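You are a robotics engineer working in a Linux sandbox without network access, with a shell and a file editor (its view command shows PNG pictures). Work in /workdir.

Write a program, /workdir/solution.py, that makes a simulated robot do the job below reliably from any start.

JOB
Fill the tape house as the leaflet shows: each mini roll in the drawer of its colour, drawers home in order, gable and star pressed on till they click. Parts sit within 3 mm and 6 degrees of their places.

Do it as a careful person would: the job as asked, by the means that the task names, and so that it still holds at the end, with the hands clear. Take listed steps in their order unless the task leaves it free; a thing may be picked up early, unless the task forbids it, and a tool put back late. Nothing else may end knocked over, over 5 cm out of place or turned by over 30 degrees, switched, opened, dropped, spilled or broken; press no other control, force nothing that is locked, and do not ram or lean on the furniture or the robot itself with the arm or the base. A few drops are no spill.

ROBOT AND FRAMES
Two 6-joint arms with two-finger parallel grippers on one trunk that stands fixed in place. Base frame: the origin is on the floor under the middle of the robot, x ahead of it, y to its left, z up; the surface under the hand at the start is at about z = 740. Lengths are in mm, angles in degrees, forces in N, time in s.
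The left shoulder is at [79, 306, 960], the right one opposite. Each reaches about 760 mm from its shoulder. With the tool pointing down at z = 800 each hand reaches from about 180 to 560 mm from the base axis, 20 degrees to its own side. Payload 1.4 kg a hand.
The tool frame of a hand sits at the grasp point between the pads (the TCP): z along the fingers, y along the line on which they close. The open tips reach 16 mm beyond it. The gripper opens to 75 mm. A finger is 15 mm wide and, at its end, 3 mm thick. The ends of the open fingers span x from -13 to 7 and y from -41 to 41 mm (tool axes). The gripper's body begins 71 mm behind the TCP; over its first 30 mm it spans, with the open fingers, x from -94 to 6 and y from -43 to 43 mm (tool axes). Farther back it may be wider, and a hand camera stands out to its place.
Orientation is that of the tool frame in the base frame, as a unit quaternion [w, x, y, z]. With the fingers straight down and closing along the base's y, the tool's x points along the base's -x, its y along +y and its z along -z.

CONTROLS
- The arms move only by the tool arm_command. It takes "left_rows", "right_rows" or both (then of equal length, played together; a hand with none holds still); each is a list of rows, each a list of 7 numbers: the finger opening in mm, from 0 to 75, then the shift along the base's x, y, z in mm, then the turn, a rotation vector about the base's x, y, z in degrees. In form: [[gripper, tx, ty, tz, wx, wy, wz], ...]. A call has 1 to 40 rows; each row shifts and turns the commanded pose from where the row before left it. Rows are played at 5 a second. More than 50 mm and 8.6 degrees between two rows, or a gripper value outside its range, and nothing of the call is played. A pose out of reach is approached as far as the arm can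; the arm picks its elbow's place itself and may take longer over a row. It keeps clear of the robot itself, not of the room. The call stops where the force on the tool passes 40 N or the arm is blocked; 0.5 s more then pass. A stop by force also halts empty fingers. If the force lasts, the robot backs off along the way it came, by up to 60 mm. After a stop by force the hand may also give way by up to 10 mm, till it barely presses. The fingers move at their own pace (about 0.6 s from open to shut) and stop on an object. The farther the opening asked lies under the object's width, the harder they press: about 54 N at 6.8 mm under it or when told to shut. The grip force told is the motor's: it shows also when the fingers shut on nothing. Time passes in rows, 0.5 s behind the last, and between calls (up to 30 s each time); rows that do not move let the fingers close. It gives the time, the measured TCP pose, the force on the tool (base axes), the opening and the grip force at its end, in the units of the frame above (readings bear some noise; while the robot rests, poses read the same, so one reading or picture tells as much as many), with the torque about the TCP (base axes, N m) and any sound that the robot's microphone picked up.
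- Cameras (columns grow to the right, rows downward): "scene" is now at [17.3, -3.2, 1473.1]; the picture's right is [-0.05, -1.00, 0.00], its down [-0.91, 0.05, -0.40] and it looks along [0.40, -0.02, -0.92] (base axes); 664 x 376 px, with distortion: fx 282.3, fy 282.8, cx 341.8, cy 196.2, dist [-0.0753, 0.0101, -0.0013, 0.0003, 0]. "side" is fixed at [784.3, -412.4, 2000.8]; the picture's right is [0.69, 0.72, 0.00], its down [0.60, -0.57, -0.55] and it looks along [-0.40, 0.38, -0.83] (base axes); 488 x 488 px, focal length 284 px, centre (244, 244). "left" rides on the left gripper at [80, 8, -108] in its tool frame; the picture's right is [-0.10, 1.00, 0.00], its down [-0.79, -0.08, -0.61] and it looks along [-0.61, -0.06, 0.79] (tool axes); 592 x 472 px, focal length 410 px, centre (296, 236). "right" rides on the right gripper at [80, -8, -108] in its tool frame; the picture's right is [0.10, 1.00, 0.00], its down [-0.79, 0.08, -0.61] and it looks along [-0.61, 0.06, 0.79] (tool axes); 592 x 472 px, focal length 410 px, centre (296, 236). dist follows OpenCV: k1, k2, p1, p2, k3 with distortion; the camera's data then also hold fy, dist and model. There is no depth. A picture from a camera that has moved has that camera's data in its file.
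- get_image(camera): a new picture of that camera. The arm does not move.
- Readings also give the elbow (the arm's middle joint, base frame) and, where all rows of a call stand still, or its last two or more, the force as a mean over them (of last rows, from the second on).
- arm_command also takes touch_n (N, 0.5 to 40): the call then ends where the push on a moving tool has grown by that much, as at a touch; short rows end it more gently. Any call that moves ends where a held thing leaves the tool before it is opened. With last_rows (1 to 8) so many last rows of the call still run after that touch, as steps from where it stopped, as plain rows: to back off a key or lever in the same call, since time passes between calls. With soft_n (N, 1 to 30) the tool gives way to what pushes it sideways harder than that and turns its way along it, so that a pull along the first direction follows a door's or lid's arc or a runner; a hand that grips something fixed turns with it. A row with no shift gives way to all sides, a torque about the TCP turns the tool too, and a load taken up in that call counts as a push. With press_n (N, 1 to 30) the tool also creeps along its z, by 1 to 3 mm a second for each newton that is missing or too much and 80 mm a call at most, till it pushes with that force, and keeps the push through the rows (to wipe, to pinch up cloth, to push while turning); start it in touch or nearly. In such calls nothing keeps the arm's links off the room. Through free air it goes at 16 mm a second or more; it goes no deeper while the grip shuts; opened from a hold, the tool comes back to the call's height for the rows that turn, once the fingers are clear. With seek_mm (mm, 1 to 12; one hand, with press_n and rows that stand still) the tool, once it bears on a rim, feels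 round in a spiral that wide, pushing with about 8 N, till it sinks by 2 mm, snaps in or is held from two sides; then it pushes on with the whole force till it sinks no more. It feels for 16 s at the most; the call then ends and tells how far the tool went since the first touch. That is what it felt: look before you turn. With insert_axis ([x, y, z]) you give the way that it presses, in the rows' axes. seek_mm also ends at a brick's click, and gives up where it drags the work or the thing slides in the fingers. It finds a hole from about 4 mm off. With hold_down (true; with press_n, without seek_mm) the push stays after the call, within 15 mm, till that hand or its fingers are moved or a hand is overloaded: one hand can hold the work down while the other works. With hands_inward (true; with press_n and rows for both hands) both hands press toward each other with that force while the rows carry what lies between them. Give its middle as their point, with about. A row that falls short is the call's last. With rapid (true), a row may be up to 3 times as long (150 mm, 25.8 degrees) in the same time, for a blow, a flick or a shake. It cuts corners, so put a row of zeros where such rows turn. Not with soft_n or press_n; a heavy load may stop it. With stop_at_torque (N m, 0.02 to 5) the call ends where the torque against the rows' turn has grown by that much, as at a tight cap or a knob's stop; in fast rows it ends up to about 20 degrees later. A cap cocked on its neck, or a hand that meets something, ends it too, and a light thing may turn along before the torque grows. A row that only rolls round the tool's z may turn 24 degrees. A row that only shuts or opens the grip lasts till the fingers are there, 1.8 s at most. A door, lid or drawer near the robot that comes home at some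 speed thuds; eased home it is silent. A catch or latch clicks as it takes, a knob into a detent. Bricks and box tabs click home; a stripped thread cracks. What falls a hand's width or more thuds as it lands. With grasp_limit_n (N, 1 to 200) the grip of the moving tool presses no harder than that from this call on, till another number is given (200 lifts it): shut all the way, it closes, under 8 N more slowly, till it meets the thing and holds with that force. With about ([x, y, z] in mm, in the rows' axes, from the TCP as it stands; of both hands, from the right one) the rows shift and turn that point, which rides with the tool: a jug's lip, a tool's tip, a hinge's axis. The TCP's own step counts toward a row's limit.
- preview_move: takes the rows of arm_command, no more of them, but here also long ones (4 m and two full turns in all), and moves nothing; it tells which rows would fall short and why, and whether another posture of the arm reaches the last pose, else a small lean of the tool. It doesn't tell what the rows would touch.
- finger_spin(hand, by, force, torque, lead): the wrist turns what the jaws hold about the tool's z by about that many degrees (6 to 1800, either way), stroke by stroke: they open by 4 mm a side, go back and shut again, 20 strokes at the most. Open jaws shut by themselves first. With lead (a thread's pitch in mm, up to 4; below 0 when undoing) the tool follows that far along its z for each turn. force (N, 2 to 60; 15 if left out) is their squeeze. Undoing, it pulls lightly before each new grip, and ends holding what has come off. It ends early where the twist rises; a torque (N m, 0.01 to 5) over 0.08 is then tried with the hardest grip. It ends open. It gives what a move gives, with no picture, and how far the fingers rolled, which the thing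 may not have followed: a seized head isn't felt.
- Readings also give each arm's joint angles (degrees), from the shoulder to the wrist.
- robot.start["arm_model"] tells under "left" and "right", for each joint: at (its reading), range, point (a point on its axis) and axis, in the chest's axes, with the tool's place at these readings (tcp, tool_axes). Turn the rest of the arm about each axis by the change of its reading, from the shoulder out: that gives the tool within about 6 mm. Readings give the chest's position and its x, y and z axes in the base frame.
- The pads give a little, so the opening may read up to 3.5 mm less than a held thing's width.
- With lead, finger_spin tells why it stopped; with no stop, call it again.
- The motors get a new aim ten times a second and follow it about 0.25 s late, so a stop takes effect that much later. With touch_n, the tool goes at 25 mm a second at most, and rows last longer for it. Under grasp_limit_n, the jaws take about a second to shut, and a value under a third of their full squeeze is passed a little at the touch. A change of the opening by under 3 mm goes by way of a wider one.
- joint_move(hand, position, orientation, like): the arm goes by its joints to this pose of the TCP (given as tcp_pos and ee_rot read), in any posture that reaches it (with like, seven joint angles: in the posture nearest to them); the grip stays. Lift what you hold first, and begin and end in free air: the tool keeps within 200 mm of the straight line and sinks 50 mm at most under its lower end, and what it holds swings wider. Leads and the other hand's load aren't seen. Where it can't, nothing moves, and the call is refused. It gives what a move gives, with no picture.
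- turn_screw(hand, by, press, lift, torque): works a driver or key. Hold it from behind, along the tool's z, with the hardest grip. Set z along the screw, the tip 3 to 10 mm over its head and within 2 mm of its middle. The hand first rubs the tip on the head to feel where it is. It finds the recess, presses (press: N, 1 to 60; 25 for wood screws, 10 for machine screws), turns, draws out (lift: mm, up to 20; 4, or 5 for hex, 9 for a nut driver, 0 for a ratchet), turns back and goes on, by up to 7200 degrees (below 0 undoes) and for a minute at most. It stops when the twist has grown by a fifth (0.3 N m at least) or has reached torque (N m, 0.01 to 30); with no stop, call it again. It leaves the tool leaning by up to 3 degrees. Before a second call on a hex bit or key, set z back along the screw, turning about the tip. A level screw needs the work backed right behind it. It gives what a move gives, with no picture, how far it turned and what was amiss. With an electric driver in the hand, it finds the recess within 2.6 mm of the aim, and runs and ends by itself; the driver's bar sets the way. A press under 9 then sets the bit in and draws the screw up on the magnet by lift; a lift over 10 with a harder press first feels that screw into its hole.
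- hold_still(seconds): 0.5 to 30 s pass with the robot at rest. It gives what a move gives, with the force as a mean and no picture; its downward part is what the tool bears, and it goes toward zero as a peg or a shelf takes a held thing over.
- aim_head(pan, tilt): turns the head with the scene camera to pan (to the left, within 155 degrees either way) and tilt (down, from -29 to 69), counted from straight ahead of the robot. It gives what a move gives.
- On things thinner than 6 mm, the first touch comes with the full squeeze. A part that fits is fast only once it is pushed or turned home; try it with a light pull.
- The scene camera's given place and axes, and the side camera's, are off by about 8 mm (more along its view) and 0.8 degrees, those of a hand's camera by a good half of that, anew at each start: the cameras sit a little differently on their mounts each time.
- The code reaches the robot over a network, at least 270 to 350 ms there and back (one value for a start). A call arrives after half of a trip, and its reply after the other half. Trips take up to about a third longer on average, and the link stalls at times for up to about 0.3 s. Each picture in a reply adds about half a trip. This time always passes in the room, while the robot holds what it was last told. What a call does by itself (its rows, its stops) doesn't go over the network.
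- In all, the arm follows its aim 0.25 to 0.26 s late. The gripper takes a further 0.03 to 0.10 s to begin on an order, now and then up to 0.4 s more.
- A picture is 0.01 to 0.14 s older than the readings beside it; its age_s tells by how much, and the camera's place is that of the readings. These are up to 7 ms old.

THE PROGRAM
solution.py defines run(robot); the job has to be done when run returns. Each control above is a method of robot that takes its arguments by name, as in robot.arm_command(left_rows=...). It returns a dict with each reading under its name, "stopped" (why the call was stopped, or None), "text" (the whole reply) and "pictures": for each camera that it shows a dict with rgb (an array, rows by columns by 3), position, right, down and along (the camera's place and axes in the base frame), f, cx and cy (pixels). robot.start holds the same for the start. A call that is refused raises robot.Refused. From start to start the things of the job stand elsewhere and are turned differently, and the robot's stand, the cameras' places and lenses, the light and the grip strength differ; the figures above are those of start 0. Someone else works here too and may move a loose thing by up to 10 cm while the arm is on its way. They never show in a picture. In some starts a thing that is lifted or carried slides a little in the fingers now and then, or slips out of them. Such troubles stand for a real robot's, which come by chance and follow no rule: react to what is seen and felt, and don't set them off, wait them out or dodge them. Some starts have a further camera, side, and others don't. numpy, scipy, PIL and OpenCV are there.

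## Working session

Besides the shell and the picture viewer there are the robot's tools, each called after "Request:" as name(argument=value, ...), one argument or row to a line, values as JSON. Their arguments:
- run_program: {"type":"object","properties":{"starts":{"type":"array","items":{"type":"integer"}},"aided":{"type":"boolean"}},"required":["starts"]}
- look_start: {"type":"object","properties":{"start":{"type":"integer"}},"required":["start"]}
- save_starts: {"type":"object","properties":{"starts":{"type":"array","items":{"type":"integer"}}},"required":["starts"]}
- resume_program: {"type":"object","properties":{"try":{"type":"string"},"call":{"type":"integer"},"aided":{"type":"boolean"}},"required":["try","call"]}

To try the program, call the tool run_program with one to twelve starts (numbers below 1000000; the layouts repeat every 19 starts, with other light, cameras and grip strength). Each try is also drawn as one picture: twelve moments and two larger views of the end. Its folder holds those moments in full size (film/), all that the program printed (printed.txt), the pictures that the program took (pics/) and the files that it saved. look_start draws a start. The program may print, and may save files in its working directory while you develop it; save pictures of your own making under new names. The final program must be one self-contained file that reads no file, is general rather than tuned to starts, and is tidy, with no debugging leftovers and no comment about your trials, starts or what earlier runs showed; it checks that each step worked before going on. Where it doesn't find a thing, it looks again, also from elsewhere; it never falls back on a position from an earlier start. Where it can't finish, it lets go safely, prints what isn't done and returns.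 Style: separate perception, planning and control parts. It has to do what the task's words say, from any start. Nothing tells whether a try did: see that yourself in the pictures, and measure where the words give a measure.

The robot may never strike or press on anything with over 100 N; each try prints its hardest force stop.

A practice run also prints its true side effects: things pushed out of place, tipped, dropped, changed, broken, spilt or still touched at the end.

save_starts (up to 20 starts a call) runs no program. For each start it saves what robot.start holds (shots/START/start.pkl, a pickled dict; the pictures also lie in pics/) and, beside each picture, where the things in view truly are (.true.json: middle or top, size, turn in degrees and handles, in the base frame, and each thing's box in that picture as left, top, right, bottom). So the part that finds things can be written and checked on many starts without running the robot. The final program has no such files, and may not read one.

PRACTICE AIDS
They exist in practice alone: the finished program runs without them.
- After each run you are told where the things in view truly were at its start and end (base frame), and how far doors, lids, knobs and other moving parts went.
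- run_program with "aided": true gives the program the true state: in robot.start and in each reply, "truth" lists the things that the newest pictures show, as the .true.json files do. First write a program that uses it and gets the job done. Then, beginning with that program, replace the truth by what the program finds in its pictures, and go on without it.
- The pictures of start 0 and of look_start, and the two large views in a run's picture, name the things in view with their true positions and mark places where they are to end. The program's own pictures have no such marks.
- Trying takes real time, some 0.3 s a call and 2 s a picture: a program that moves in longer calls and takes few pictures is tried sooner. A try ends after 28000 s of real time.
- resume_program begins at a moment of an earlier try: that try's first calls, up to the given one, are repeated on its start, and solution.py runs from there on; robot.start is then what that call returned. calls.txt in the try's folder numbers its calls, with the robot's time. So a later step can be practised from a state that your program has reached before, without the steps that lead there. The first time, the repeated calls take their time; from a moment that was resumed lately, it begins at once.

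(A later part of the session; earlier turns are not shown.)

```bash
cd /workdir/dev; cat > r9.py <<'E'
# r9.py NNN: per run, mean true offsets of drawers and rolls after they were pushed home (aided runs)
from r1 import *
import glob
for run in sorted(glob.glob('../runs/%s_start*'%sys.argv[1])):
    S=series(run);D=[];R=[]
    for i in range(8):
        rows=[x[3] for x in S if ('l',i) in x[3] and x[3]['l',i][0]>-5]
        D.append('%.0f'%np.mean([r['l',i][0] for r in rows[-8:]]) if rows else '.')
        o=[r['m',i]-r['l',i] for r in rows if ('m',i) in r]
        R.append('%.1f,%.1f'%tuple(np.mean(o,0))+'*'*int(np.linalg.norm(np.mean(o,0))>2.5) if o else '.')
    print(run.split('start')[1],'D',*D,'R',*R)
E
python3 r9.py 026; awk -F'[][ ]' '$2>=128 && $2<=178' ../runs/026_start88/notes.txt | cut -c1-170
```

```text
76 D -1 -1 -1 -2 0 -1 -1 -1 R 0.1,0.2 0.6,1.4 0.2,0.2 0.4,0.1 2.0,0.6 -0.0,0.2 0.0,-0.4 -0.0,2.1
77 D -2 -2 -1 -1 -2 -1 -1 -1 R 0.4,0.3 -0.5,0.5 0.0,-0.8 1.0,-0.8 -0.7,2.2 -1.0,-0.7 -0.8,1.1 .
80 D -1 -2 -2 -2 -1 -2 -2 -2 R 0.9,-1.5 0.2,1.2 -0.5,-0.8 -0.0,1.2 1.0,0.2 -0.5,0.8 -1.0,-0.8 -1.0,-0.8
81 D -1 -1 -2 -2 -1 -1 -2 -2 R 0.8,-0.9 -0.0,-0.3 -0.3,1.7 -0.0,0.1 0.2,-0.5 -0.5,0.0 -0.0,2.0 .
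83 D -1 -1 -1 -2 -1 -1 -1 -1 R 0.0,-0.2 -0.1,-0.2 1.1,0.2 1.0,-1.5 -0.6,-1.5 -0.0,1.0 -1.6,0.0 .
84 D -1 -1 -1 -2 -1 . . . R 0.3,-0.4 0.1,1.3 -0.9,0.1 0.1,-2.6* -1.0,1.2 . . .
86 D . . . . . . . . R . . . . . . . .
87 D -2 -2 -2 -2 -1 -1 -1 -1 R -0.8,-1.7 1.3,1.2 2.2,-1.2 -0.5,-0.2 1.2,1.3 -2.0,-1.1 -0.7,0.1 .
88 D -1 -1 -1 -1 -1 -1 -1 -1 R 1.6,-3.5* -0.3,1.1 1.3,-0.9 0.0,-0.4 -1.0,1.1 -1.0,1.1 0.6,1.1 -0.6,1.1
92 D -2 -2 -2 -2 -2 -2 -1 -1 R -0.8,-0.8 1.5,-0.5 -0.4,1.7 -1.5,-0.9 -2.0,1.8* -0.3,-0.5 1.1,-0.0 .
93 D -2 -1 -1 -1 -1 -1 -1 -1 R -0.3,-0.9 -1.7,1.2 -0.2,1.4 1.0,1.8 -0.0,0.1 -1.0,0.8 0.7,-1.9 .
94 D -1 -2 -1 -1 -1 -2 -1 -1 R 2.1,-2.2* -1.7,1.0 -0.2,1.2 0.6,2.2 -0.0,1.2 -0.7,-1.8 0.3,1.2 .
[129 221]    see red drawer 0.64/0.83 m0 red roll 0.63/0.95 m0 [-0.1  0.   0.3  0.   0.5  0. ]
[130 223]    str err [-0.4  1.6 -2.9  0.2  0.2  0. ] w33.8 
[131 223]    see red drawer 0.63/0.71 m0 red roll 0.64/0.95 m0 [-0.2 -0.   0.3  0.   0.5  0. ]
[132 225]    nudge [-0.5  2.2 -3.7] -> [-0.7  3.1 -3. ] J [1, 2, 3, 4, 5, 6]
[133 225]    see red drawer 0.63/0.70 m0 red roll 0.66/0.94 m0 [-0.3 -0.   0.3  0.   0.6 -0. ]
[134 227]    nudge [-0.9  3.3 -3.4] -> [ 2.4 -2.2  2.8] J [1, 2, 3, 4, 5, 6]
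[135 227]    see red drawer 0.63/0.81 m0 red roll 0.62/0.95 m0 [-0.3 -0.1  0.3  0.   0.6  0. ]
[136 230]    nudge [ 2.8 -2.1  3.1] -> [0.  1.  2.2] J [1, 2, 3, 4, 5, 6]
[137 230]    see red drawer 0.65/0.78 m0 red roll 0.64/0.95 m0 [-0.4 -0.1  0.4  0.   0.6 -0. ]
[138 232]    nudge [0.  1.  2.2] -> [-0.1  0.8  2.8] J [1, 2, 3, 4, 5, 6]
[139 232]    see red drawer 0.64/0.78 m0 red roll 0.64/0.95 m0 [-0.4 -0.1  0.4  0.   0.7 -0. ]
[140 234]    nudge [-0.2  0.9  2.7] -> [ 0.9 -0.4 -0.4] J [1, 2, 3, 4, 5, 6]
[141 234]    see red drawer 0.63/0.77 m0 red roll 0.63/0.95 m0 [-0.5 -0.1  0.4  0.   0.7  0. ]
[141 234] release left
[143 237]    str err [-1.7  2.4 -5.6  0.8  0.5  0.1] w49.8 
[144 237]    see red drawer 0.63/1.00 m0 red roll 0.63/0.76 m0 [ 1.5 -1.   0.  -0.   0.   0. ]
[144 237]    off_aim [ 1.5 -1. ]
[144 237] centre left red roll
[146 240]    see red drawer 0.67/0.88 m0
[147 242]    str err [-1.4  4.  -4.2  0.8  0.5  0.2] w0.0 
[148 242]    see red drawer 0.68/0.79 m0
[149 244]    str err [ 1.2  0.5 -0.8  0.1 -0.1 -0.1] w0.0 
[150 244]    see red drawer 0.68/0.82 m0
[151 246]    nudge [ 1.   0.4 -1.6] -> [ 1.2 -1.9  0.5] J [1, 2, 3, 4, 5, 6]
[152 246]    see red drawer 0.69/0.83 m0
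[153 249]    nudge [ 7.3 -6.1  0.8] -> [ 2.8 -3.6  0.4] J [1, 2, 3, 4, 5, 6]
[154 250]    str err [-0.4  0.6 -1.4  0.2  0.3 -0. ] w0.0 
[155 250]    see red drawer 0.63/0.97 m0 red roll 0.65/0.77 m0 [ 1.9 -1.4  0.   0.   0.   0. ]
[155 250]    off_aim [ 1.9 -1.4]
[155 250] centre left red roll
[157 252]    see red drawer 0.69/0.88 m0
[158 255]    str err [-0.6  0.8 -0.9  0.  -0.   0. ] w0.0 
[159 255]    see red drawer 0.69/0.83 m0
[160 257]    nudge [-1.2  1.  -1.5] -> [ 1.5  0.6 -3.4] J [1, 2, 3, 4, 5, 6]
[161 257]    see red drawer 0.69/0.81 m0
[162 259]    nudge [ 1.3  0.6 -3.8] -> [ 0.4 -0.8  0.9] J [1, 2, 3, 4, 5, 6]
[163 259]    see red drawer 0.66/0.84 m0
[164 261]    nudge [ 6.4 -5.  -0.1] -> [ 1.2 -1.3 -0.1] J [1, 2, 3, 4, 5, 6]
[165 263]    str err [-0.6  1.  -2.5  0.2  0.1 -0.3] w0.0 
[166 263]    see red drawer 0.64/0.97 m0 red roll 0.65/0.76 m0 [ 1.4 -1.  -0.   0.   0.   0. ]
[166 263]    off_aim [ 1.4 -1. ]
[166 263] pick left red drawer Grasp(w48 tilt33)
[168 268]    see red drawer 0.57/0.92 m0
[169 271]    str err [-2.6 -1.5  0.8 -0.1  0.3 -0. ] w68.2 
[170 271]    see red drawer 0.58/1.00 m0
[171 274]    nudge [-3.  -1.6  0.4] -> [-3.1  0.4 -4. ] J [1, 2, 3, 4, 5, 6]
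[172 274]    see red drawer 0.53/1.00 m0
[172 274] clasp left red drawer Grasp(w48 tilt33)
[174 278]    str err [ 0.1  1.9 -2.6  0.3  0.   0.2] w47.7 
[175 278]    see red drawer 0.53/0.93 m0 [-2.7 -0.  -0.3  0.   0.2 -0.1]
[175 278] run
[177 285]    see house 0.51/0.67 m0 red drawer 0.66/0.78 m0 [ -4.9  -0.  -14.2   0.   -0.1  -0.3]
[178 288]    str err [-0.7  0.7 -0.9 -0.   0.3 -0. ] w47.1 
```

```bash
cd /workdir/dev; cat r2.py | head -30; python3 r2.py ../runs/026_start88 140 195 | cut -c1-150; awk -F'[][ ]' '$2>=178 && $2<=193' ../runs/026_start88/notes.txt | cut -c1-150
```

```text
# r2.py run a b: per call, house and drawers truth, rows
from m2 import *
import sys
run=sys.argv[1];a,b=map(int,sys.argv[2:4]);L=logs(run)
for k in range(a,b+1):
    n,kw,d=L[k];T=d.get('truth') or []
    T=T if isinstance(T,list) else sum(T.values(),[])
    s=''
    if n=='arm_command':
        side='left' if 'left_rows' in kw else 'right';R=np.array(kw[side+'_rows'])
        s=f"{side[0]} n={len(R)} g={R[0,0]:.0f}-{R[-1,0]:.0f} d={R[:,1:4].sum(0).round(1)} tcp={d[side+'_tcp_pos']} F={d[side+'_ft_force']} {d.get('heard','')} {d['stopped']}"
    H=[t for t in T if t['name']=='plywood house'];o=''
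    if H:
        P=lambda t:upright(*t['centre'][:2],t['centre'][2],t['yaw']+90.)
        h=P(H[0])@shift(-41.7,0,-47);o=f"H{H[0]['centre']} {H[0]['yaw']} "
        for t in T:
            if t['name'] in('little drawer','mini roll'):
                p=(inverse(h)@P(t))[:3,3]
                for i,c in enumerate(COLOURS):
                    q=p-CUBBIES[c][:3,3]-((-6,0,13.5) if t['name'][0]=='l' else (0,0,12))
                    if abs(q[1])<8 and abs(q[2])<5 and abs(q[0])<28: o+=f"{t['name'][0]}{i}({q[0]:.0f},{q[1]:.0f},{q[2]:.0f}) "
    print(k,n[:3],s,'\n     ',o)
140 arm l n=3 g=0-0 d=[ -1.3   1.7 -21.2] tcp=[356.3, -195.1, 790.5] F=[-4.2, 3.9, 1.3]  None 
      H[479.0, 12.0, 787.0] -92.0 
141 get  
      H[479.0, 12.0, 787.0] -92.0 
142 arm l n=1 g=50-50 d=[0. 0. 0.] tcp=[356.7, -196.0, 790.9] F=[-0.8, 0.8, 1.8]  None 
      H[479.0, 12.0, 787.0] -92.0 
143 arm l n=2 g=50-50 d=[ 2.  -3.2 30.2] tcp=[355.2, -193.5, 796.0] F=[-0.1, 0.4, -2.2]  None 
      H[479.0, 12.0, 787.0] -92.0 
144 get  
      H[479.0, 12.0, 787.0] -92.0 
145 arm l n=4 g=0-0 d=[ -6.8   1.4 -30.7] tcp=[353.1, -196.8, 789.6] F=[-4.5, 7.3, 1.1]  None 
      H[479.0, 12.0, 787.0] -92.0 
146 get  
      H[479.0, 12.0, 787.0] -92.0 
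147 arm l n=5 g=0-0 d=[  3.4   3.4 -22.2] tcp=[355.1, -193.9, 769.4] F=[-3.4, 4.9, 0.6]  None 
      H[479.0, 12.0, 787.0] -92.0 
148 get  
      H[479.0, 12.0, 787.0] -92.0 
149 arm l n=3 g=0-0 d=[ 6.4 -9.6 26.9] tcp=[358.2, -197.2, 773.1] F=[-1.2, 0.5, -1.1]  None 
      H[479.0, 12.0, 787.0] -92.0 
150 get  
      H[479.0, 12.0, 787.0] -92.0 
151 arm l n=3 g=0-0 d=[-1.3 -0.9  0.1] tcp=[358.6, -199.6, 775.6] F=[1.0, -1.7, -3.2]  None 
      H[479.0, 12.0, 787.0] -92.0 
152 get  
      H[479.0, 12.0, 787.0] -92.0 
153 arm l n=3 g=0-0 d=[-7.4  6.1 -2.8] tcp=[354.0, -197.6, 775.8] F=[3.0, -5.4, -1.8]  None 
      H[479.0, 12.0, 787.0] -92.0 
154 arm l n=4 g=0-0 d=[ 2.7 -4.1 26.7] tcp=[354.8, -198.1, 797.8] F=[3.7, -5.0, -2.4]  None 
      H[479.0, 12.0, 787.0] -92.0 
155 get  
      H[479.0, 12.0, 787.0] -92.0 
156 arm l n=3 g=0-0 d=[ -3.6   6.1 -32.4] tcp=[355.2, -198.4, 791.9] F=[1.1, 0.2, 1.1]  None 
      H[479.0, 12.0, 787.0] -92.0 
157 get  
      H[479.0, 12.0, 787.0] -92.0 
158 arm l n=5 g=0-0 d=[  3.2   2.9 -18.9] tcp=[356.1, -196.6, 772.1] F=[-0.5, 0.6, 1.5]  None 
      H[479.0, 12.0, 787.0] -92.0 
159 get  
      H[479.0, 12.0, 787.0] -92.0 
160 arm l n=3 g=0-0 d=[ 2.7 -2.4  1. ] tcp=[358.5, -197.0, 769.8] F=[-2.7, 3.0, 0.8]  None 
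      H[479.0, 12.0, 787.0] -92.0 
161 get  
      H[479.0, 12.0, 787.0] -92.0 
162 arm l n=3 g=0-0 d=[ 0.4 -4.7 24.2] tcp=[357.5, -198.5, 775.1] F=[6.6, -10.0, -0.8]  None 
      H[479.0, 12.0, 787.0] -92.0 
163 get  
      H[479.0, 12.0, 787.0] -92.0 
164 arm l n=3 g=0-0 d=[-6.1  3.9  1.4] tcp=[352.4, -194.8, 775.3] F=[1.4, -4.3, -0.7]  None 
      H[479.0, 12.0, 787.0] -92.0 
165 arm l n=5 g=0-0 d=[ 3.2 -6.2 24.9] tcp=[354.4, -198.1, 796.7] F=[-1.0, 0.7, -1.2]  None 
      H[479.0, 12.0, 787.0] -92.0 
166 get  
      H[479.0, 12.0, 787.0] -92.0 
167 arm l n=16 g=68-68 d=[-25.8   3.  -23.8] tcp=[332.4, -201.9, 795.5] F=[-1.4, 4.8, -0.7]  None 
      H[479.0, 12.0, 787.0] -92.0 
168 get  
      H[479.0, 12.0, 787.0] -92.0 
169 arm l n=8 g=68-68 d=[ -1.    1.2 -36.9] tcp=[330.1, -202.3, 764.3] F=[-0.5, 0.2, 1.6]  None 
      H[479.0, 12.0, 787.0] -92.0 
170 get  
      H[479.0, 12.0, 787.0] -92.0 
171 arm l n=3 g=68-68 d=[8.2 4.5 0. ] tcp=[332.6, -199.3, 760.6] F=[-2.2, 3.9, 1.0]  None 
      H[479.0, 12.0, 787.0] -92.0 
172 get  
      H[479.0, 12.0, 787.0] -92.0 
173 arm l n=1 g=0-0 d=[0. 0. 0.] tcp=[336.7, -198.3, 760.5] F=[0.6, -6.3, 3.3]  None 
      H[479.0, 12.0, 787.0] -92.0 
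174 arm l n=6 g=0-0 d=[ 3.1 -6.6 34.6] tcp=[336.9, -196.3, 770.0] F=[0.5, -1.8, -1.2]  None 
      H[479.0, 12.0, 787.0] -92.0 
175 get  
      H[479.0, 12.0, 787.0] -92.0 
176 arm l n=25 g=0-0 d=[ 24.6 303.5   5.9] tcp=[366.5, 104.8, 796.1] F=[-2.0, 0.7, 1.9]  None 
      H[479.0, 12.0, 787.0] -92.0 
177 get  
      H[479.0, 12.0, 787.0] -92.0 
178 arm l n=5 g=0-0 d=[ 4.4 -4.  25.3] tcp=[365.7, 102.4, 811.0] F=[0.8, 0.3, -2.6]  None 
      H[479.0, 12.0, 787.0] -92.0 
179 get  
      H[479.0, 12.0, 787.0] -92.0 
180 arm l n=5 g=0-0 d=[13.6  3.9 -5.7] tcp=[381.0, 103.4, 813.3] F=[-3.0, 1.1, 0.2]  None 
      H[479.0, 12.0, 787.0] -92.0 
181 get  
      H[479.0, 12.0, 787.0] -92.0 
182 arm l n=3 g=0-0 d=[ 2.9 -3.5  2.6] tcp=[382.7, 101.4, 814.6] F=[-2.3, 0.6, 0.9]  None 
      H[479.0, 12.0, 787.0] -92.0 
183 get  
      H[479.0, 12.0, 787.0] -92.0 
184 arm l n=4 g=0-0 d=[ 7.   2.1 -0.4] tcp=[391.2, 101.0, 814.7] F=[-2.7, 0.4, -0.8]  None 
      H[479.0, 12.0, 787.0] -92.0 
185 get  
      H[479.0, 12.0, 787.0] -92.0 
186 arm l n=4 g=0-0 d=[-2.4  7.8 -7. ] tcp=[392.8, 104.8, 813.7] F=[-1.8, -1.1, 4.8]  None 
      H[479.0, 12.0, 787.0] -92.0 
187 get  
      H[479.0, 12.0, 787.0] -92.0 
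188 arm l n=31 g=0-0 d=[19.1 -8.9 11.2] tcp=[406.8, 99.3, 822.1] F=[-3.1, 0.5, 1.5]  None 
      H[479.0, 12.0, 787.0] -92.0 
189 get  
      H[479.0, 12.0, 787.0] -92.0 
190 arm l n=17 g=0-0 d=[18.  -3.5  3.1] tcp=[424.9, 95.9, 825.3] F=[-4.6, 2.0, -0.5]  None 
      H[479.0, 13.0, 787.0] -92.0 l0(-20,-1,2) m0(-17,-3,1) 
191 get  
      H[479.0, 13.0, 787.0] -92.0 l0(-20,-1,2) m0(-17,-3,1) 
192 arm l n=1 g=60-60 d=[0. 0. 0.] tcp=[425.0, 96.7, 825.1] F=[-3.7, 1.7, 1.0]  None 
      H[479.0, 12.0, 787.0] -92.0 l0(-20,0,1) m0(-17,-4,1) 
193 arm l n=22 g=60-60 d=[-39.    1.3 -20. ] tcp=[391.7, 95.6, 806.9] F=[0.1, 0.6, 1.3]  None 
      H[479.0, 12.0, 787.0] -92.0 l0(-20,0,1) m0(-17,-4,1) 
194 arm l n=1 g=26-26 d=[0. 0. 0.] tcp=[391.5, 96.7, 806.8] F=[0.2, -0.6, 0.9]  None 
      H[479.0, 12.0, 787.0] -92.0 l0(-20,0,1) m0(-17,-4,1) 
195 get  
      H[479.0, 12.0, 787.0] -92.0 l0(-20,0,1) m0(-17,-4,1) 
[178 288]    str err [-0.7  0.7 -0.9 -0.   0.3 -0. ] w47.1 
[179 288]    see house 0.61/0.68 m0 red drawer 0.68/0.92 m0 [ -5.1  -0.  -14.1   0.1  -0.1  -0.2]
[180 290]    str err [-0.8  1.5 -1.   0.   0.3  0.3] w47.1 
[181 290]    see house 0.57/0.66 m0 red drawer 0.66/0.92 m0 [ -5.1  -0.  -14.1   0.1  -0.1  -0.2]
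[182 292]    nudge [-0.8  1.4 -1.2] -> [ 0.5 -0.9  0.1] J [1, 2, 3, 4, 5, 6]
[183 292]    see house 0.58/0.69 m0 red drawer 0.63/0.92 m0 [ -5.2   0.  -14.1   0.1  -0.1  -0.2]
[184 294]    str err [-0.4  0.5 -2.   0.1 -0.1 -0.1] w47.1 
[185 294]    see house 0.59/0.67 m0 red drawer 0.64/0.92 m0 [ -5.3   0.  -14.    0.1  -0.1  -0.1]
[185 294]    feel (5.0, 1.0, 4.5, 4.0) -> 4.7 [3.7 1.6]
[186 297]    str err [ 0.9 -1.7  1.5 -0.2 -0.2 -0.4] w47.1 
[187 297]    see house 0.55/0.66 m0 red drawer 0.64/0.92 m0 [ -5.3   0.  -14.    0.1  -0.1  -0.1]
[187 297]    feel (5.0, 1.0, -2.0, -1.0) -> 6.4 [0.6 0.7]
[188 304]    str err [-1.9 -0.6  0.9 -0.2  0.2 -0.2] w47.1 
[189 304]    see house 0.60/0.58 m0 red drawer 0.60/0.72 m0 [ -5.4   0.  -14.    0.2  -0.1  -0.1]
[189 304]    feel (16.0, 0.35, -1.0, -0.5) -> 13.8 [0.3 0.6]
[190 309]    str err [-1.9 -0.2  0.6  0.1  0.4  0.2] w47.1 
[191 309]    see house 0.60/0.52 m0 red drawer 0.59/0.56 m0 [ -5.4   0.  -14.    0.2  -0.1  -0.1]
[191 309]    feel (30.0, 0.0, 0.75, 0.5) -> 28.2 [0.8 0.9]
[191 309] release left
[192 311] push_home left house red drawer
[193 316]    str err [ 0.8 -0.7  0.8 -0.   0.5 -0.1] w59.8 
```

```bash
cd /workdir/dev; cat > s8.py <<'E'
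# s8.py NNN: last off_aim per roll, drawer slip in the hand, true final offset
from r1 import *
import glob
rows=[]
for run in sorted(glob.glob('../runs/%s_start*'%sys.argv[1])):
    S=series(run);est={};slip={};col=None;nc={};first={}
    for l in open(run+'/notes.txt'):
        m=re.search(r'\] stow (\w+)',l)
        if m: col=m[1]
        m=re.search(r'off_aim \[(.*)\]',l)
        if m: est[col]=np.array(m[1].split(),float)
        if '] centre ' in l: nc[col]=nc.get(col,0)+1
        if '] pick ' in l and 'drawer' in l: first.pop(col,None);slip.pop(col,None)
        m=re.search(r'see .*%s drawer \S+ m\d+ \[(.*?)\]'%col,l)
        if m and 'house' in l or m and col not in first:
            v=np.array(m[1].split(),float);first.setdefault(col,v)
            if col not in slip and 'house' in l: slip[col]=v-first[col]
    for i,c in enumerate(COLOURS):
        R=[x[3] for x in S if ('l',i) in x[3] and x[3]['l',i][0]>-5];o=[r['m',i]-r['l',i] for r in R if ('m',i) in r]
        if o and c in est and c in slip:
            t=np.mean(o,0);rows.append((*est[c],*t,np.linalg.norm(slip[c][:3]),i))
            if np.linalg.norm(t)>2.4 or rows[-1][4]>2: print(run[-10:],c,'est',est[c],'true',t.round(1),'slip',slip[c][:3].round(1),'centrings',nc.get(c,0))
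r=np.array(rows);d=r[:,2:4]-r[:,:2]
print(len(r),'true-est mean',d.mean(0).round(2),'sd',d.std(0).round(2),'upper',d[r[:,5]<4].mean(0).round(2),'lower',d[r[:,5]>=4].mean(0).round(2), 'est sd',r[:,:2].std(0).round(2))
print('by colour',[d[r[:,5]==i].mean(0).round(1).tolist() for i in range(8)])
E
python3 s8.py '02[36]'
```

```text
23_start70 blue est [-0.8  0.9] true [-0.9  2.3] slip [0.1 0.  0. ] centrings 1
23_start73 white est [0.5 2.6] true [0.8 2.8] slip [ 0.1 -0.1  0.1] centrings 3
23_start73 yellow est [-1.  -1.1] true [-1.5 -1.9] slip [ 0.2  0.  -0.1] centrings 0
26_start83 green est [1.4 0.4] true [1.1 0.2] slip [-2.   0.1 -2.9] centrings 0
26_start84 yellow est [-0.9 -2.7] true [ 0.1 -2.6] slip [0.2 0.  0. ] centrings 4
26_start87 green est [ 1.2 -1. ] true [ 2.2 -1.2] slip [0.  0.1 0.1] centrings 1
26_start88 red est [ 1.4 -1. ] true [ 1.6 -3.5] slip [ -2.2   0.  -13.9] centrings 2
26_start92 blue est [-1.3  0.9] true [-2.   1.8] slip [ 0.2  0.  -0.1] centrings 1
26_start94 red est [ 1.1 -1.1] true [ 2.1 -2.2] slip [-0.2  0.   0.3] centrings 0
156 true-est mean [ 0.09 -0.06] sd [0.6 0.7] upper [ 0.21 -0.26] lower [-0.07  0.19] est sd [0.7  0.78]
by colour [[0.4, -0.5], [-0.0, 0.1], [0.1, -0.3], [0.3, -0.3], [-0.3, 0.2], [0.1, 0.1], [0.1, 0.1], [-0.4, 0.6]]
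```

```bash
cd /workdir/dev; cat replay.py; cat s6.py; cat s1.py; cat t2.py; sed -n 80,120p rec.py; cat src/45_*
```

```text
# replay(run, hook): runs the run's own solution.py (or given source) against its log
import pickle,sys,time,glob,os,zlib
os.environ['OPENBLAS_NUM_THREADS']='1'
import numpy as np,cv2
class End(BaseException): pass
def entries(run):
    f=open(run+'/log.pkl','rb');E=[]
    while True:
        try: E.append(pickle.load(f))
        except Exception: return E
def pic_files(run): return sorted(glob.glob(run+'/pics/*.png'))
class Replay:
    class Refused(Exception): pass
    def __init__(s,run,stop=None,quiet=False,strict=True):
        s.run=run;s.E=entries(run);s.start=s.E[0][2];s.n=0;s.t=0;s.stop=stop or len(s.E)-1;s.quiet=quiet;s.strict=strict;s.last=s.start
        s.files={};F=pic_files(run);k=len(F)-sum(len(e[2]['pictures']) for e in s.E[1:])
        for i,e in enumerate(s.E):
            for c in (e[2]['pictures'] if i else ()): s.files[i,c]=F[k];k+=1
    def note(s,*a):
        if not s.quiet: print('[%d %.0f]'%(s.n,s.t),*a)
    def reply(s,n):
        r=dict(s.E[n][2]);r['pictures']={c:dict(p,rgb=cv2.imread(s.files[n,c])[...,::-1]) for c,p in r['pictures'].items()};return r
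    def __getattr__(s,name):
        if name.startswith('_'): raise AttributeError(name)
        def call(**kw):
            if s.n>=s.stop: raise End()
            s.n+=1
            if s.E[s.n][0]!=name: print('DIVERGED at',s.n,name,s.E[s.n][0]);raise End()
            r=s.reply(s.n);s.t=r.get('t',s.t);s.last=r;return r
        return call
def replay(run,stop=None,src=None,setup=None,quiet=False):
    G={'__name__':'sol'};src=src or run+'/solution.py';exec(compile(open(src).read(),src,'exec'),G)
    init=G['World'].__init__
    def wi(self,*a,**k): init(self,*a,**k);G['W']=self
    G['World'].__init__=wi
    R=Replay(run,stop,quiet);G['R']=R
    if setup: setup(G)
    cwd=os.getcwd();os.makedirs('/tmp/rp',exist_ok=True);R.files={k:os.path.abspath(v) for k,v in R.files.items()};os.chdir('/tmp/rp')
    try: G['run'](R)
    except End: pass
    os.chdir(cwd);return G
# s6.py run 'thing' calls... : all Sightings tried for a thing at these calls, with crops
from replay import *
import lib
run=sys.argv[1];name=sys.argv[2];ns=[int(a) for a in sys.argv[3:] if a.isdigit()];ims=[]
def setup(G):
    fo=G['World'].follow;S=G['Sighting'];log=[]
    class S2(S):
        def __init__(s,*a): S.__init__(s,*a);log.append(s)
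    G['Sighting']=S2
    def follow(W,view,thing):
        log.clear();r=fo(W,view,thing)
        if str(thing)==name and G['R'].n in ns and log:
            print(G['R'].n,['%.2f/%.2f n%d b%.2f d%.0f %s'%(s.support,s.share,len(s.shown),s.balance,s.distance,G['to_step'](G['inverse'](s.guess)@s.pose).round(1)) for s in log],bool(thing.sighting),view.tint(log[0]) if thing.shape.paint is not None else '')
            s=log[-1];p=view.picture;px=p.pixels(G['carry'](s.pose,s.shape.points[s.shown]));c=px.mean(0);h=max(np.abs(px-c).max()*1.35,25);k=240/h
            M=np.array([[-k,0,240+k*c[0]],[0,-k,240+k*c[1]]]);im=cv2.warpAffine(p.rgb[...,::-1].copy(),M,(480,480),flags=cv2.INTER_CUBIC);im=cv2.convertScaleAbs(im,alpha=min(3,235/np.percentile(im,97)))
            for q,w in zip(px,s.weights if len(s.weights)==len(px) else np.zeros(len(px))): cv2.circle(im,tuple((M@[*q,1]).astype(int)),2,(0,int(255*w),int(255*(1-w))),-1)
            cv2.putText(im,str(G['R'].n),(3,16),0,.6,(0,255,255),2);ims.append(im)
        return r
    G['World'].follow=follow
G=replay(run,max(ns)+1,src='/workdir/solution.py' if '-n' in sys.argv else None,setup=setup,quiet=True)
lib.tile(ims,min(len(ims),int(os.environ.get('COLS',3))))
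# s1.py run n : replays, pickles the world state (things, arms) to /tmp/state.pkl
from replay import *
def setup(G):
    sv=G['survey']
    def survey(W):
        G['WW']=W;return sv(W)
    G['survey']=survey
G=replay(sys.argv[1],int(sys.argv[2]),setup=setup,quiet=True);W=G['WW']
T=[(G['NOUNS'][t.shape],t.name,t.pose,W.things.index(t.bearer) if t.bearer in W.things else None,t.first_pose) for t in W.things]
pickle.dump((T,[a.faults for a in W.arms],W.rims,[a.joints for a in W.arms]),open(sys.argv[3],'wb'))
for n,nm,P,b,h in T:
    if b is None: print(n,nm,P[:2,3].round(),round(G['yaw_of'](P)),end='; ')
print(W.rims,[a.faults.round(1) for a in W.arms])
# load a dumped state into the mock:  from t2 import load; G,g,W,kit=load('/tmp/s65.pkl')
import mock,pickle,types,numpy as np
def load(f,L=8):
    G=mock.build(L,'e20.py',True);g=types.SimpleNamespace(**G)
    job=g.Job(types.SimpleNamespace(Refused=KeyError));W=job.world
    T,F,rims,J=pickle.load(open(f,'rb'));W.rims=rims
    for a,fl,j in zip(W.arms,F,J): W.estimate.mean[a.slot]=fl;a.read(j,0);a.aim=a.joints
    SH={v:k for k,v in g.NOUNS.items()};ts=[];kit={}
    for n,nm,P,b,h in T:
        t=W.create(SH[n]);t.name=nm;t.seen=3;t.put_on_table(P,g.sliding(1,1));t.first_pose=h;ts.append(t)
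        kit[(t.shape,nm) if t.shape in g.SMALL else t.shape]=t
    for t,(n,nm,P,b,h) in zip(ts,T):
        if b is not None: t.put(ts[b],g.inverse(T[b][2])@P,g.floating(.1,.1))
    job.kit=kit
    return G,g,W,job
if __name__=='__main__':
    import top,cv2,sys
    G,g,W,job=load(sys.argv[1]);cv2.imwrite('/workdir/v/a.png',top.top(G,W,title=''))
    for t in W.things:
        if not t.bearer: print(t,t.pose[:2,3].round(),round(g.yaw_of(t.pose)))
_gu=Job.give_up
def give_up(s): note('GIVE UP',traceback.format_exc()[-900:] if 'Trouble' not in traceback.format_exc().splitlines()[-1] else '');_gu(s)
Job.give_up=give_up
TRACED=('carry_out','slide','pick','set_down','drop_in','centre','Entry.run','push_home','clasp','release','Job.stow','find','Job.make_way','Job.bring_near','Job.mount','Job.put_back','Fitting.run','Job.inspect','Job.gather')
_wipe=Arm.wipe
def wipe(s,tool,spot,force):
    b=s.pose;r=_wipe(s,tool,spot,force);note('   wipe asked',(tool-b)[:3,3],'went',(s.pose-b)[:3,3],r.get('heard',''));return r
Arm.wipe=wipe
# =============================================================================
# Perception: one estimate of the arms' faults and of where all things are
# =============================================================================

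class Estimate:
    """A Gaussian belief about all unknown numbers. A slot is the index array of some of them."""

    def __init__(self):
        self.mean, self.spread = np.zeros(0), np.zeros((0, 0))

    def add(self, mean, deviations):
        slot = len(self.mean) + np.arange(len(mean))
        self.mean = np.r_[self.mean, mean]
        self.spread = np.pad(self.spread, (0, len(mean)))
        self.loosen(slot, deviations)
        return slot

    def loosen(self, slot, deviations):
        self.spread[slot, slot] += np.square(deviations)

    def fade(self, slot, kept, deviations):
        self.mean[slot] *= kept
        self.spread[slot] *= kept
        self.spread[:, slot] *= kept
        self.loosen(slot, deviations)

    def columns(self, slot, block):
        rates = np.zeros((len(block), len(self.mean)))
        rates[:, slot] = block
        return rates

    def doubt(self, rates):
        return rates @ self.spread @ rates.T

    def surprise(self, rates, miss, noise):
        return miss @ np.linalg.solve(self.doubt(rates) + noise, miss)

    def absorb(self, rates, miss, noise):
        shared = rates @ self.spread
        gain = np.linalg.solve(shared @ rates.T + noise, shared).T
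        self.mean += gain @ miss
        self.spread -= gain @ shared
        self.spread = (self.spread + self.spread.T) / 2


def sliding(level, yaw):
    """The deviations of a thing that may have slid over the table."""
    return np.array([level, level, 0.0, 0.0, 0.0, yaw])


def floating(way, angle):
    """The deviations of a thing that may have moved in any way."""
    return np.repeat([way, angle], 3).astype(float)


class Thing:
    """Something that stands on the table, or whose bearer is another thing or an arm."""

    def __init__(self, shape, estimate, slot):
        self.shape, self.estimate, self.slot = shape, estimate, slot
        self.name = None
        self.play = sliding(4.0, 4.0)
        self.bearer, self.seat = None, np.eye(4)
        self.tints, self.side_votes = [], np.zeros(4)
        self.sighting = None
        self.seen = self.missed = 0
        self.first_pose = None

    def __str__(self):
        return f"{self.colour} {NOUNS[self.shape]}" if self.shape in SMALL else NOUNS[self.shape]

    def put(self, bearer, seat, deviations, play=None):
        """Gives it a new bearer. Its play is how it may move there unnoticed."""
        self.bearer, self.seat = bearer, seat
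        self.play = sliding(4.0, 4.0) if play is None else play
        self.estimate.fade(self.slot, 0.0, self.apparent(deviations))

    def put_on_table(self, place, deviations):
        self.put(None, upright(*place[:2, 3], TABLE, yaw_of(place)), deviations)

    def loosen(self, deviations):
        self.estimate.loosen(self.slot, self.apparent(deviations))

    @contextlib.contextmanager
    def supposed(self, place):
        """For planning: lets a thing on the table seem to stand elsewhere for a while."""
        seat, self.seat = self.seat, place @ inverse(from_step(self.estimate.mean[self.slot]))
        yield
        self.seat = seat

    def apparent(self, deviations):
        """A roll's turn about its axis does not show."""
        return deviations * (1, 1, 1, 1, 1, self.shape is not ROLL)

    def spin(self, angle):
        """Renames the sides of a thing that looks the same when turned by this angle."""
        spun = turn("z", angle)
        change = step_map(inverse(spun))
        self.seat = self.seat @ spun
        self.estimate.mean[self.slot] = change @ self.estimate.mean[self.slot]
        self.estimate.spread[self.slot] = change @ self.estimate.spread[self.slot]
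        self.estimate.spread[:, self.slot] = self.estimate.spread[:, self.slot] @ change.T
        self.side_votes = np.roll(self.side_votes, -round(angle / 90))

    @property
    def place(self):
        """The pose in the bearer's frame."""
        return self.seat @ from_step(self.estimate.mean[self.slot])

    @property
    def pose(self):
        return self.bearer.pose @ self.place if self.bearer else self.place

    @property
    def home(self):
        """Where it stood when a hand first came to it."""
        return self.pose if self.first_pose is None else self.first_pose

    @property
    def root(self):
        """What it moves with: itself, a thing on the table or an arm."""
        return self.bearer.root if isinstance(self.bearer, Thing) else self.bearer or self

    @property
    def colour(self):
        """The nearest colour, however pale it shows."""
        if self.name in COLOURS or not self.tints:
            return self.name if self.shape in SMALL else None
        tint = np.median(self.tints, axis=0)
        fullness = (TINTS @ tint / (TINTS ** 2).sum(axis=1)).clip(0.45, 1.05)
        return COLOURS[np.linalg.norm(tint - fullness[:, None] * TINTS, axis=1).argmin()]

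    def rates(self):
        own = self.estimate.columns(self.slot, step_map(self.pose))
        return own + self.bearer.rates() if self.bearer else own
```

```bash
cd /workdir/dev; cat > s9.py <<'E'
# s9.py run: free measurement of the roll in the held drawer at each picture
from replay import *
run=sys.argv[1]
def setup(G):
    ob=G['World'].observe
    def observe(W,arm,pic,wanted=()):
        v=ob(W,arm,pic,wanted)
        if arm.load and arm.load.shape is G['DRAWER'] and W.borne_by(arm.load):
            roll=W.borne_by(arm.load)[0];d=v.doubt(roll)+np.diag((roll.apparent(roll.play))**2)
            s=G['Sighting'](pic,G['ROLL'],v.guess(roll),d,v.screens(but=[roll]))
            p=G['inverse'](v.guess(arm.load))@s.pose
            print(G['R'].n,roll.name,'est',roll.place[:2,3].round(1),'free',p[:3,3].round(1),'%.2f/%.2f n%d'%(s.support,s.share,len(s.shown)))
        return v
    G['World'].observe=observe
replay(run,int(sys.argv[2]) if len(sys.argv)>2 else None,setup=setup,quiet=True)
E
(python3 s9.py ../runs/026_start88 330 > /tmp/s88.txt 2>&1 &) ; python3 s9.py ../runs/026_start94 270 > /tmp/s94.txt 2>&1; sleep 8; cat /tmp/s88.txt; echo; cat /tmp/s94.txt
```

```text
119 red est [ 3.4 -2.5] free [ 3.8 -2.6  4.3] 0.51/0.44 n39
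121 red est [ 3.2 -2.4] free [ 3.  -2.3  4.3] 0.60/0.44 n39
123 red est [ 3.2 -2.4] free [ 3.  -2.3  4.3] 0.61/0.44 n39
125 red est [ 3.2 -2.3] free [ 3.2 -2.3  4.3] 0.62/0.44 n39
127 red est [ 3.2 -2.3] free [ 3.2 -2.3  4.3] 0.64/0.44 n39
129 red est [ 3.2 -2.3] free [ 3.2 -2.2  4.3] 0.65/0.44 n39
131 red est [ 3.3 -2.3] free [ 3.6 -2.2  4.3] 0.60/0.43 n38
133 red est [ 3.3 -2.3] free [ 3.3 -2.2  4.3] 0.57/0.44 n39
186 white est [-0.9  0.5] free [-0.3  0.6  4.3] 0.57/0.44 n39
188 white est [-0.2  0.9] free [-0.1  0.9  4.3] 0.71/0.44 n39
190 white est [-0.2  0.9] free [-0.2  0.9  4.3] 0.69/0.44 n39
192 white est [-0.2  0.9] free [-0.2  0.9  4.3] 0.68/0.44 n39
194 white est [-0.2  0.9] free [-0.   1.   4.3] 0.72/0.44 n39
196 white est [-0.1  0.9] free [-0.1  1.   4.3] 0.74/0.44 n39
198 white est [-0.1  1. ] free [0.1 1.  4.2] 0.72/0.44 n39
200 white est [-0.  1.] free [0.1 1.  4.2] 0.72/0.44 n39
202 white est [0.1 0.9] free [0.4 0.8 4.2] 0.63/0.44 n39
204 white est [0.1 0.9] free [-0.1  0.6  4.3] 0.58/0.44 n39
250 green est [1.9 0.9] free [1.6 0.9 4.1] 0.65/0.48 n43
252 green est [1.8 0.9] free [1.7 1.  4.2] 0.72/0.47 n42
254 green est [1.7 0.9] free [1.6 1.  4.2] 0.74/0.47 n42
256 green est [1.7 0.9] free [1.6 1.  4.2] 0.73/0.47 n42
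258 green est [1.6 0.9] free [1.5 0.9 4.2] 0.74/0.47 n42
260 green est [1.6 0.9] free [1.5 0.9 4.2] 0.74/0.47 n42
262 green est [1.5 0.9] free [1.3 0.8 4.2] 0.69/0.46 n41
264 green est [1.5 0.9] free [1.7 0.8 4.2] 0.80/0.47 n42
```

```bash
cd /workdir/dev; grep -v '   ' ../runs/026_start86/notes.txt | cut -c1-160 | head -40; awk -F'[][ ]' '$2>=84 && $2<=101' ../runs/026_start86/notes.txt | cut -c1-150
```

```text
[26 50] gather
[26 50] bring_near pink drawer
[26 50] bring_near red roll
[26 50] bring_near white drawer
[26 50] bring_near white roll
[26 50] bring_near orange drawer
[26 50] bring_near purple drawer
[26 50] bring_near yellow roll
[26 50] bring_near orange roll
[26 50] bring_near green drawer
[26 50] bring_near green roll
[26 50] bring_near blue drawer
[26 50] bring_near red drawer
[26 50] bring_near blue roll
[26 50] bring_near yellow drawer
[26 50] bring_near purple roll
[26 50] carry_out purple roll Move(right c99 w35 tilt48 tw0@-3 -> [ 550. -200.] yaw-30 [])
[26 50] pick right purple roll Grasp(w35 tilt48)
[33 64] clasp right purple roll Grasp(w35 tilt48)
[36 68] set_down right
[39 75] release right
[42 78] bring_near pink roll
[42 78] stow red
[42 78] carry_out yellow roll Move(left c27 w35 tilt15 tw0@1 -> [550. 200.] yaw0 [])
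[42 78] pick left yellow roll Grasp(w35 tilt15)
[49 93] clasp left yellow roll Grasp(w35 tilt15)
[52 97] set_down left
[55 102] release left
[58 104] carry_out pink roll Move(right c52 w35 tilt30 tw0@-5 -> [ 475. -175.] yaw0 [])
[58 104] pick right pink roll Grasp(w35 tilt30)
[63 115] clasp right pink roll Grasp(w35 tilt30)
[66 120] set_down right
[69 126] release right
[72 129] carry_out red drawer Move(right c62 w60 tilt0 tw0@-0 -> [ 275. -200.] yaw0 [])
[72 129] pick right red drawer Grasp(w60 tilt0)
[76 136] clasp right red drawer Grasp(w60 tilt0)
[79 139] set_down right
[82 149] release right
[85 152] slide house Move(left c93 w56 tilt15 tw0@-1 -> [452.  49.] yaw-45 [])
[90 166] clasp left house Grasp(w56 tilt15)
[84 152]    str err [ 1.4  0.3  1.   0.   0.1 -0.1] w75.0 
[85 152]    see red drawer 0.70/1.00 m0
[85 152] slide house Move(left c93 w56 tilt15 tw0@-1 -> [452.  49.] yaw-45 [])
[88 163]    see house 0.60/0.71 m0
[89 166]    str err [ 0.5 -0.3  0.  -0.1  0.1 -0.1] w75.1 
[90 166]    see house 0.62/0.81 m0
[90 166] clasp left house Grasp(w56 tilt15)
[93 180] release left
[94 182] !! the left arm stopped: out of reach
[95 184] stow red
[95 184] slide house Move(right c5 w56 tilt30 tw0@-2 -> [440.  20.] yaw0 [])
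[99 192] !! the house does not show where it should
[99 192]    see house None m5 [ 0. -0.  0.  0.  0.  0.]
[100 195] stow red
[100 195] !! there is no way to bring the house within reach
[101 197] stow red
[101 197] !! there is no way to bring the house within reach
```

```bash
cd /workdir/dev; cat /tmp/s88.txt | head -12; python3 - <<'E'
from m2 import *
L=logs('../runs/026_start86')
for k in range(89,100):
    n,kw,d=L[k];T=d.get('truth') or []
    T=T if isinstance(T,list) else sum(T.values(),[])
    H=[(t['centre'],t['yaw']) for t in T if t['name']=='plywood house']
    s=''
    if n=='arm_command':
        side='left' if 'left_rows' in kw else 'right';R=np.array(kw[side+'_rows'])
        s=f"{side[0]} n={len(R)} g={R[0,0]:.0f} d={R[:,1:].sum(0).round(1)} tcp={d[side+'_tcp_pos']} J={np.delete(d[side+'_joint angles'],2)} w={d[side+'_gripper_width']} {d.get('heard','')} {d['stopped']}"
    print(k,n[:3],s,H)
print(L[94][2]['text'][:600]);print(np.array(L[92][1]['left_rows']).round(1))
E
```

```text
175 red est [ 2.8 -1.4] free [ 3.1 -2.3  4.2] 0.45/0.40 n36
177 red est [ 2.8 -1.5] free [ 2.7 -1.5  4.3] 0.69/0.55 n49
179 red est [ 2.8 -1.5] free [ 2.7 -1.5  4.3] 0.72/0.55 n49
181 red est [ 2.9 -1.5] free [ 2.8 -1.5  4.2] 0.71/0.55 n49
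183 red est [ 2.9 -1.5] free [ 2.8 -1.6  4.3] 0.73/0.55 n49
185 red est [ 2.9 -1.5] free [ 2.9 -1.5  4.2] 0.71/0.55 n49
187 red est [ 2.9 -1.5] free [ 2.8 -1.6  4.2] 0.71/0.55 n49
189 red est [ 2.9 -1.5] free [ 3.1 -1.6  4.1] 0.57/0.55 n49
191 red est [ 2.9 -1.5] free [ 2.8 -1.7  4.1] 0.55/0.47 n42
245 white est [0.9 0.4] free [1.3 0.7 4.1] 0.62/0.37 n33
247 white est [0.9 0.5] free [1.2 0.8 4.2] 0.64/0.37 n33
249 white est [0.9 0.5] free [1.1 0.8 4.2] 0.65/0.37 n33
89 arm l n=5 g=75 d=[ -3.8   3.7 -35.6   1.2   0.2  -0. ] tcp=[399.5, 1.1, 829.7] J=[ 40.7  41.8  81.1  45.3  78.1 -43.2] w=75.1  None [([384.0, 7.0, 787.0], 97.0)]
90 get  [([384.0, 7.0, 787.0], 97.0)]
91 arm l n=1 g=0 d=[0. 0. 0. 0. 0. 0.] tcp=[399.1, 0.7, 828.1] J=[ 40.8  42.   81.2  45.2  78.1 -43.3] w=56.1  None [([384.0, 7.0, 787.0], 97.0)]
92 arm l n=40 g=0 d=[ 70.4  10.7   2.6   1.6   1.6 100.8] tcp=[459.1, 5.6, 827.9] J=[35.8 54.6 58.3 57.4 99.3 47.7] w=55.6  None [([460.0, -9.0, 787.0], -166.0)]
93 arm l n=12 g=0 d=[20.3 15.6 -0.8  0.6  0.3 28.8] tcp=[480.6, 18.4, 827.6] J=[ 33.1  60.6  46.9  68.8 102.1  74.6] w=55.6  None [([490.0, 7.0, 787.0], -136.0)]
94 arm l n=1 g=75 d=[0. 0. 0. 0. 0. 0.] tcp=[479.9, 16.7, 828.1] J=[ 33.2  60.5  46.9  68.7 102.   74.5] w=75.0  None [([490.0, 7.0, 787.0], -136.0)]
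95 arm l n=1 g=0 d=[0. 0. 0. 0. 0. 0.] tcp=[479.9, 16.8, 828.2] J=[ 33.2  60.5  46.9  68.7 102.   74.5] w=56.1  None [([490.0, 7.0, 787.0], -136.0)]
96 arm l n=16 g=0 d=[-219.7  318.6  180.2   -5.5   11.4  -31.8] tcp=[274.0, 348.9, 995.8] J=[-12.2  -1.6 102.6  79.2  90.3  -2. ] w=56.1  None [([267.0, 333.0, 958.0], -168.0)]
97 arm r n=15 g=75 d=[ 213.5  382.6 -147.8    8.8  -27.    57.3] tcp=[476.9, 34.9, 867.0] J=[38.2 42.2 76.1 29.  87.2 -4.4] w=75.0  None [([267.0, 333.0, 958.0], -168.0)]
98 get  [([267.0, 333.0, 958.0], -168.0)]
99 get  [([267.0, 333.0, 958.0], -168.0)]
t: 181.9
left_tcp_pos: [479.9, 16.7, 828.1]
left_ee_rot: [0.104, -0.354, 0.929, 0.034]
left_ft_force: [-0.5, -0.8, 0.3]
left_mean force: [0.01, 0.13, -0.39]
left_wrist_torque: [0.01, -0.01, 0.03]
left_gripper_width: 75.0
left_grip_force: 0.0
left_joint angles: [33.2, 60.5, 0.0, 46.9, 68.7, 102.0, 74.5]
left_elbow: [268.5, 161.7, 1088.0]
left hand out of reach, approached as far as the arm can: row 1 (row 1: the arm can't take that pose from this posture; short by 0.0 mm and 3.0 degrees)
right_tcp_pos: [264.4, -342.7, 1009.3]
right_ee_rot: [0.03, 0.106, 0.994, -0.009]
right_ft_force: [0.0, 0.3,
[[  0.    7.2   2.1  15.2  -1.2  -1.3   3. ]
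 [  0.    1.5  -0.8 -10.9   0.7   0.9   2.5]
 [  0.    1.1  -0.5   0.    0.    0.1   2.5]
 [  0.    1.1  -0.4  -0.    0.    0.1   2.5]
 [  0.    1.2  -0.4  -0.    0.    0.1   2.5]
 [  0.    1.2  -0.5  -0.    0.    0.    2.5]
 [  0.    1.3  -0.3  -0.    0.    0.1   2.5]
 [  0.    1.3  -0.4  -0.    0.    0.1   2.5]
 [  0.    1.4  -0.3  -0.    0.    0.1   2.5]
 [  0.    1.3  -0.2  -0.    0.    0.1   2.5]
 [  0.    1.5  -0.4  -0.   -0.    0.    2.5]
 [  0.   -1.3   2.1  -0.3   0.6   0.7   2.5]
 [  0.    1.5  -0.2  -0.    0.1   0.    2.5]
 [  0.    1.6  -0.2  -0.    0.    0.    2.5]
 [  0.    1.6  -0.1  -0.    0.1   0.    2.5]
 [  0.    1.6  -0.1  -0.    0.    0.    2.5]
 [  0.    1.7  -0.1  -0.    0.    0.    2.5]
 [  0.    1.7   0.   -0.    0.1   0.    2.5]
 [  0.    1.8  -0.   -0.    0.    0.    2.5]
 [  0.    1.8   0.1  -0.    0.1   0.    2.5]
 [  0.    1.8   0.1  -0.    0.    0.    2.5]
 [  0.    1.8   0.1  -0.    0.    0.    2.5]
 [  0.    1.8   0.2  -0.    0.1   0.    2.5]
 [  0.    1.9   0.2  -0.    0.    0.    2.5]
 [  0.    1.9   0.3  -0.    0.    0.    2.5]
 [  0.    1.9   0.4  -0.    0.1   0.    2.5]
 [  0.    1.9   0.4  -0.1   0.    0.    2.5]
 [  0.    1.9   0.4  -0.1   0.    0.    2.5]
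 [  0.    1.9   0.5  -0.1   0.    0.    2.5]
 [  0.    2.    0.5  -0.1   0.    0.    2.5]
 [  0.    1.9   0.6  -0.1   0.    0.    2.5]
 [  0.    2.    0.6  -0.1   0.    0.    2.5]
 [  0.    2.    0.7  -0.1   0.    0.    2.5]
 [  0.    1.9   0.8  -0.1   0.    0.    2.5]
 [  0.    2.    0.8  -0.1   0.    0.    2.5]
 [  0.    1.9   0.9  -0.1   0.    0.    2.5]
 [  0.    1.9   0.9  -0.1   0.    0.    2.5]
 [  0.    2.    1.   -0.1   0.1   0.    2.5]
 [  0.    1.9   1.   -0.1   0.    0.    2.5]
 [  0.    1.9   1.1  -0.1   0.    0.    2.5]]
```

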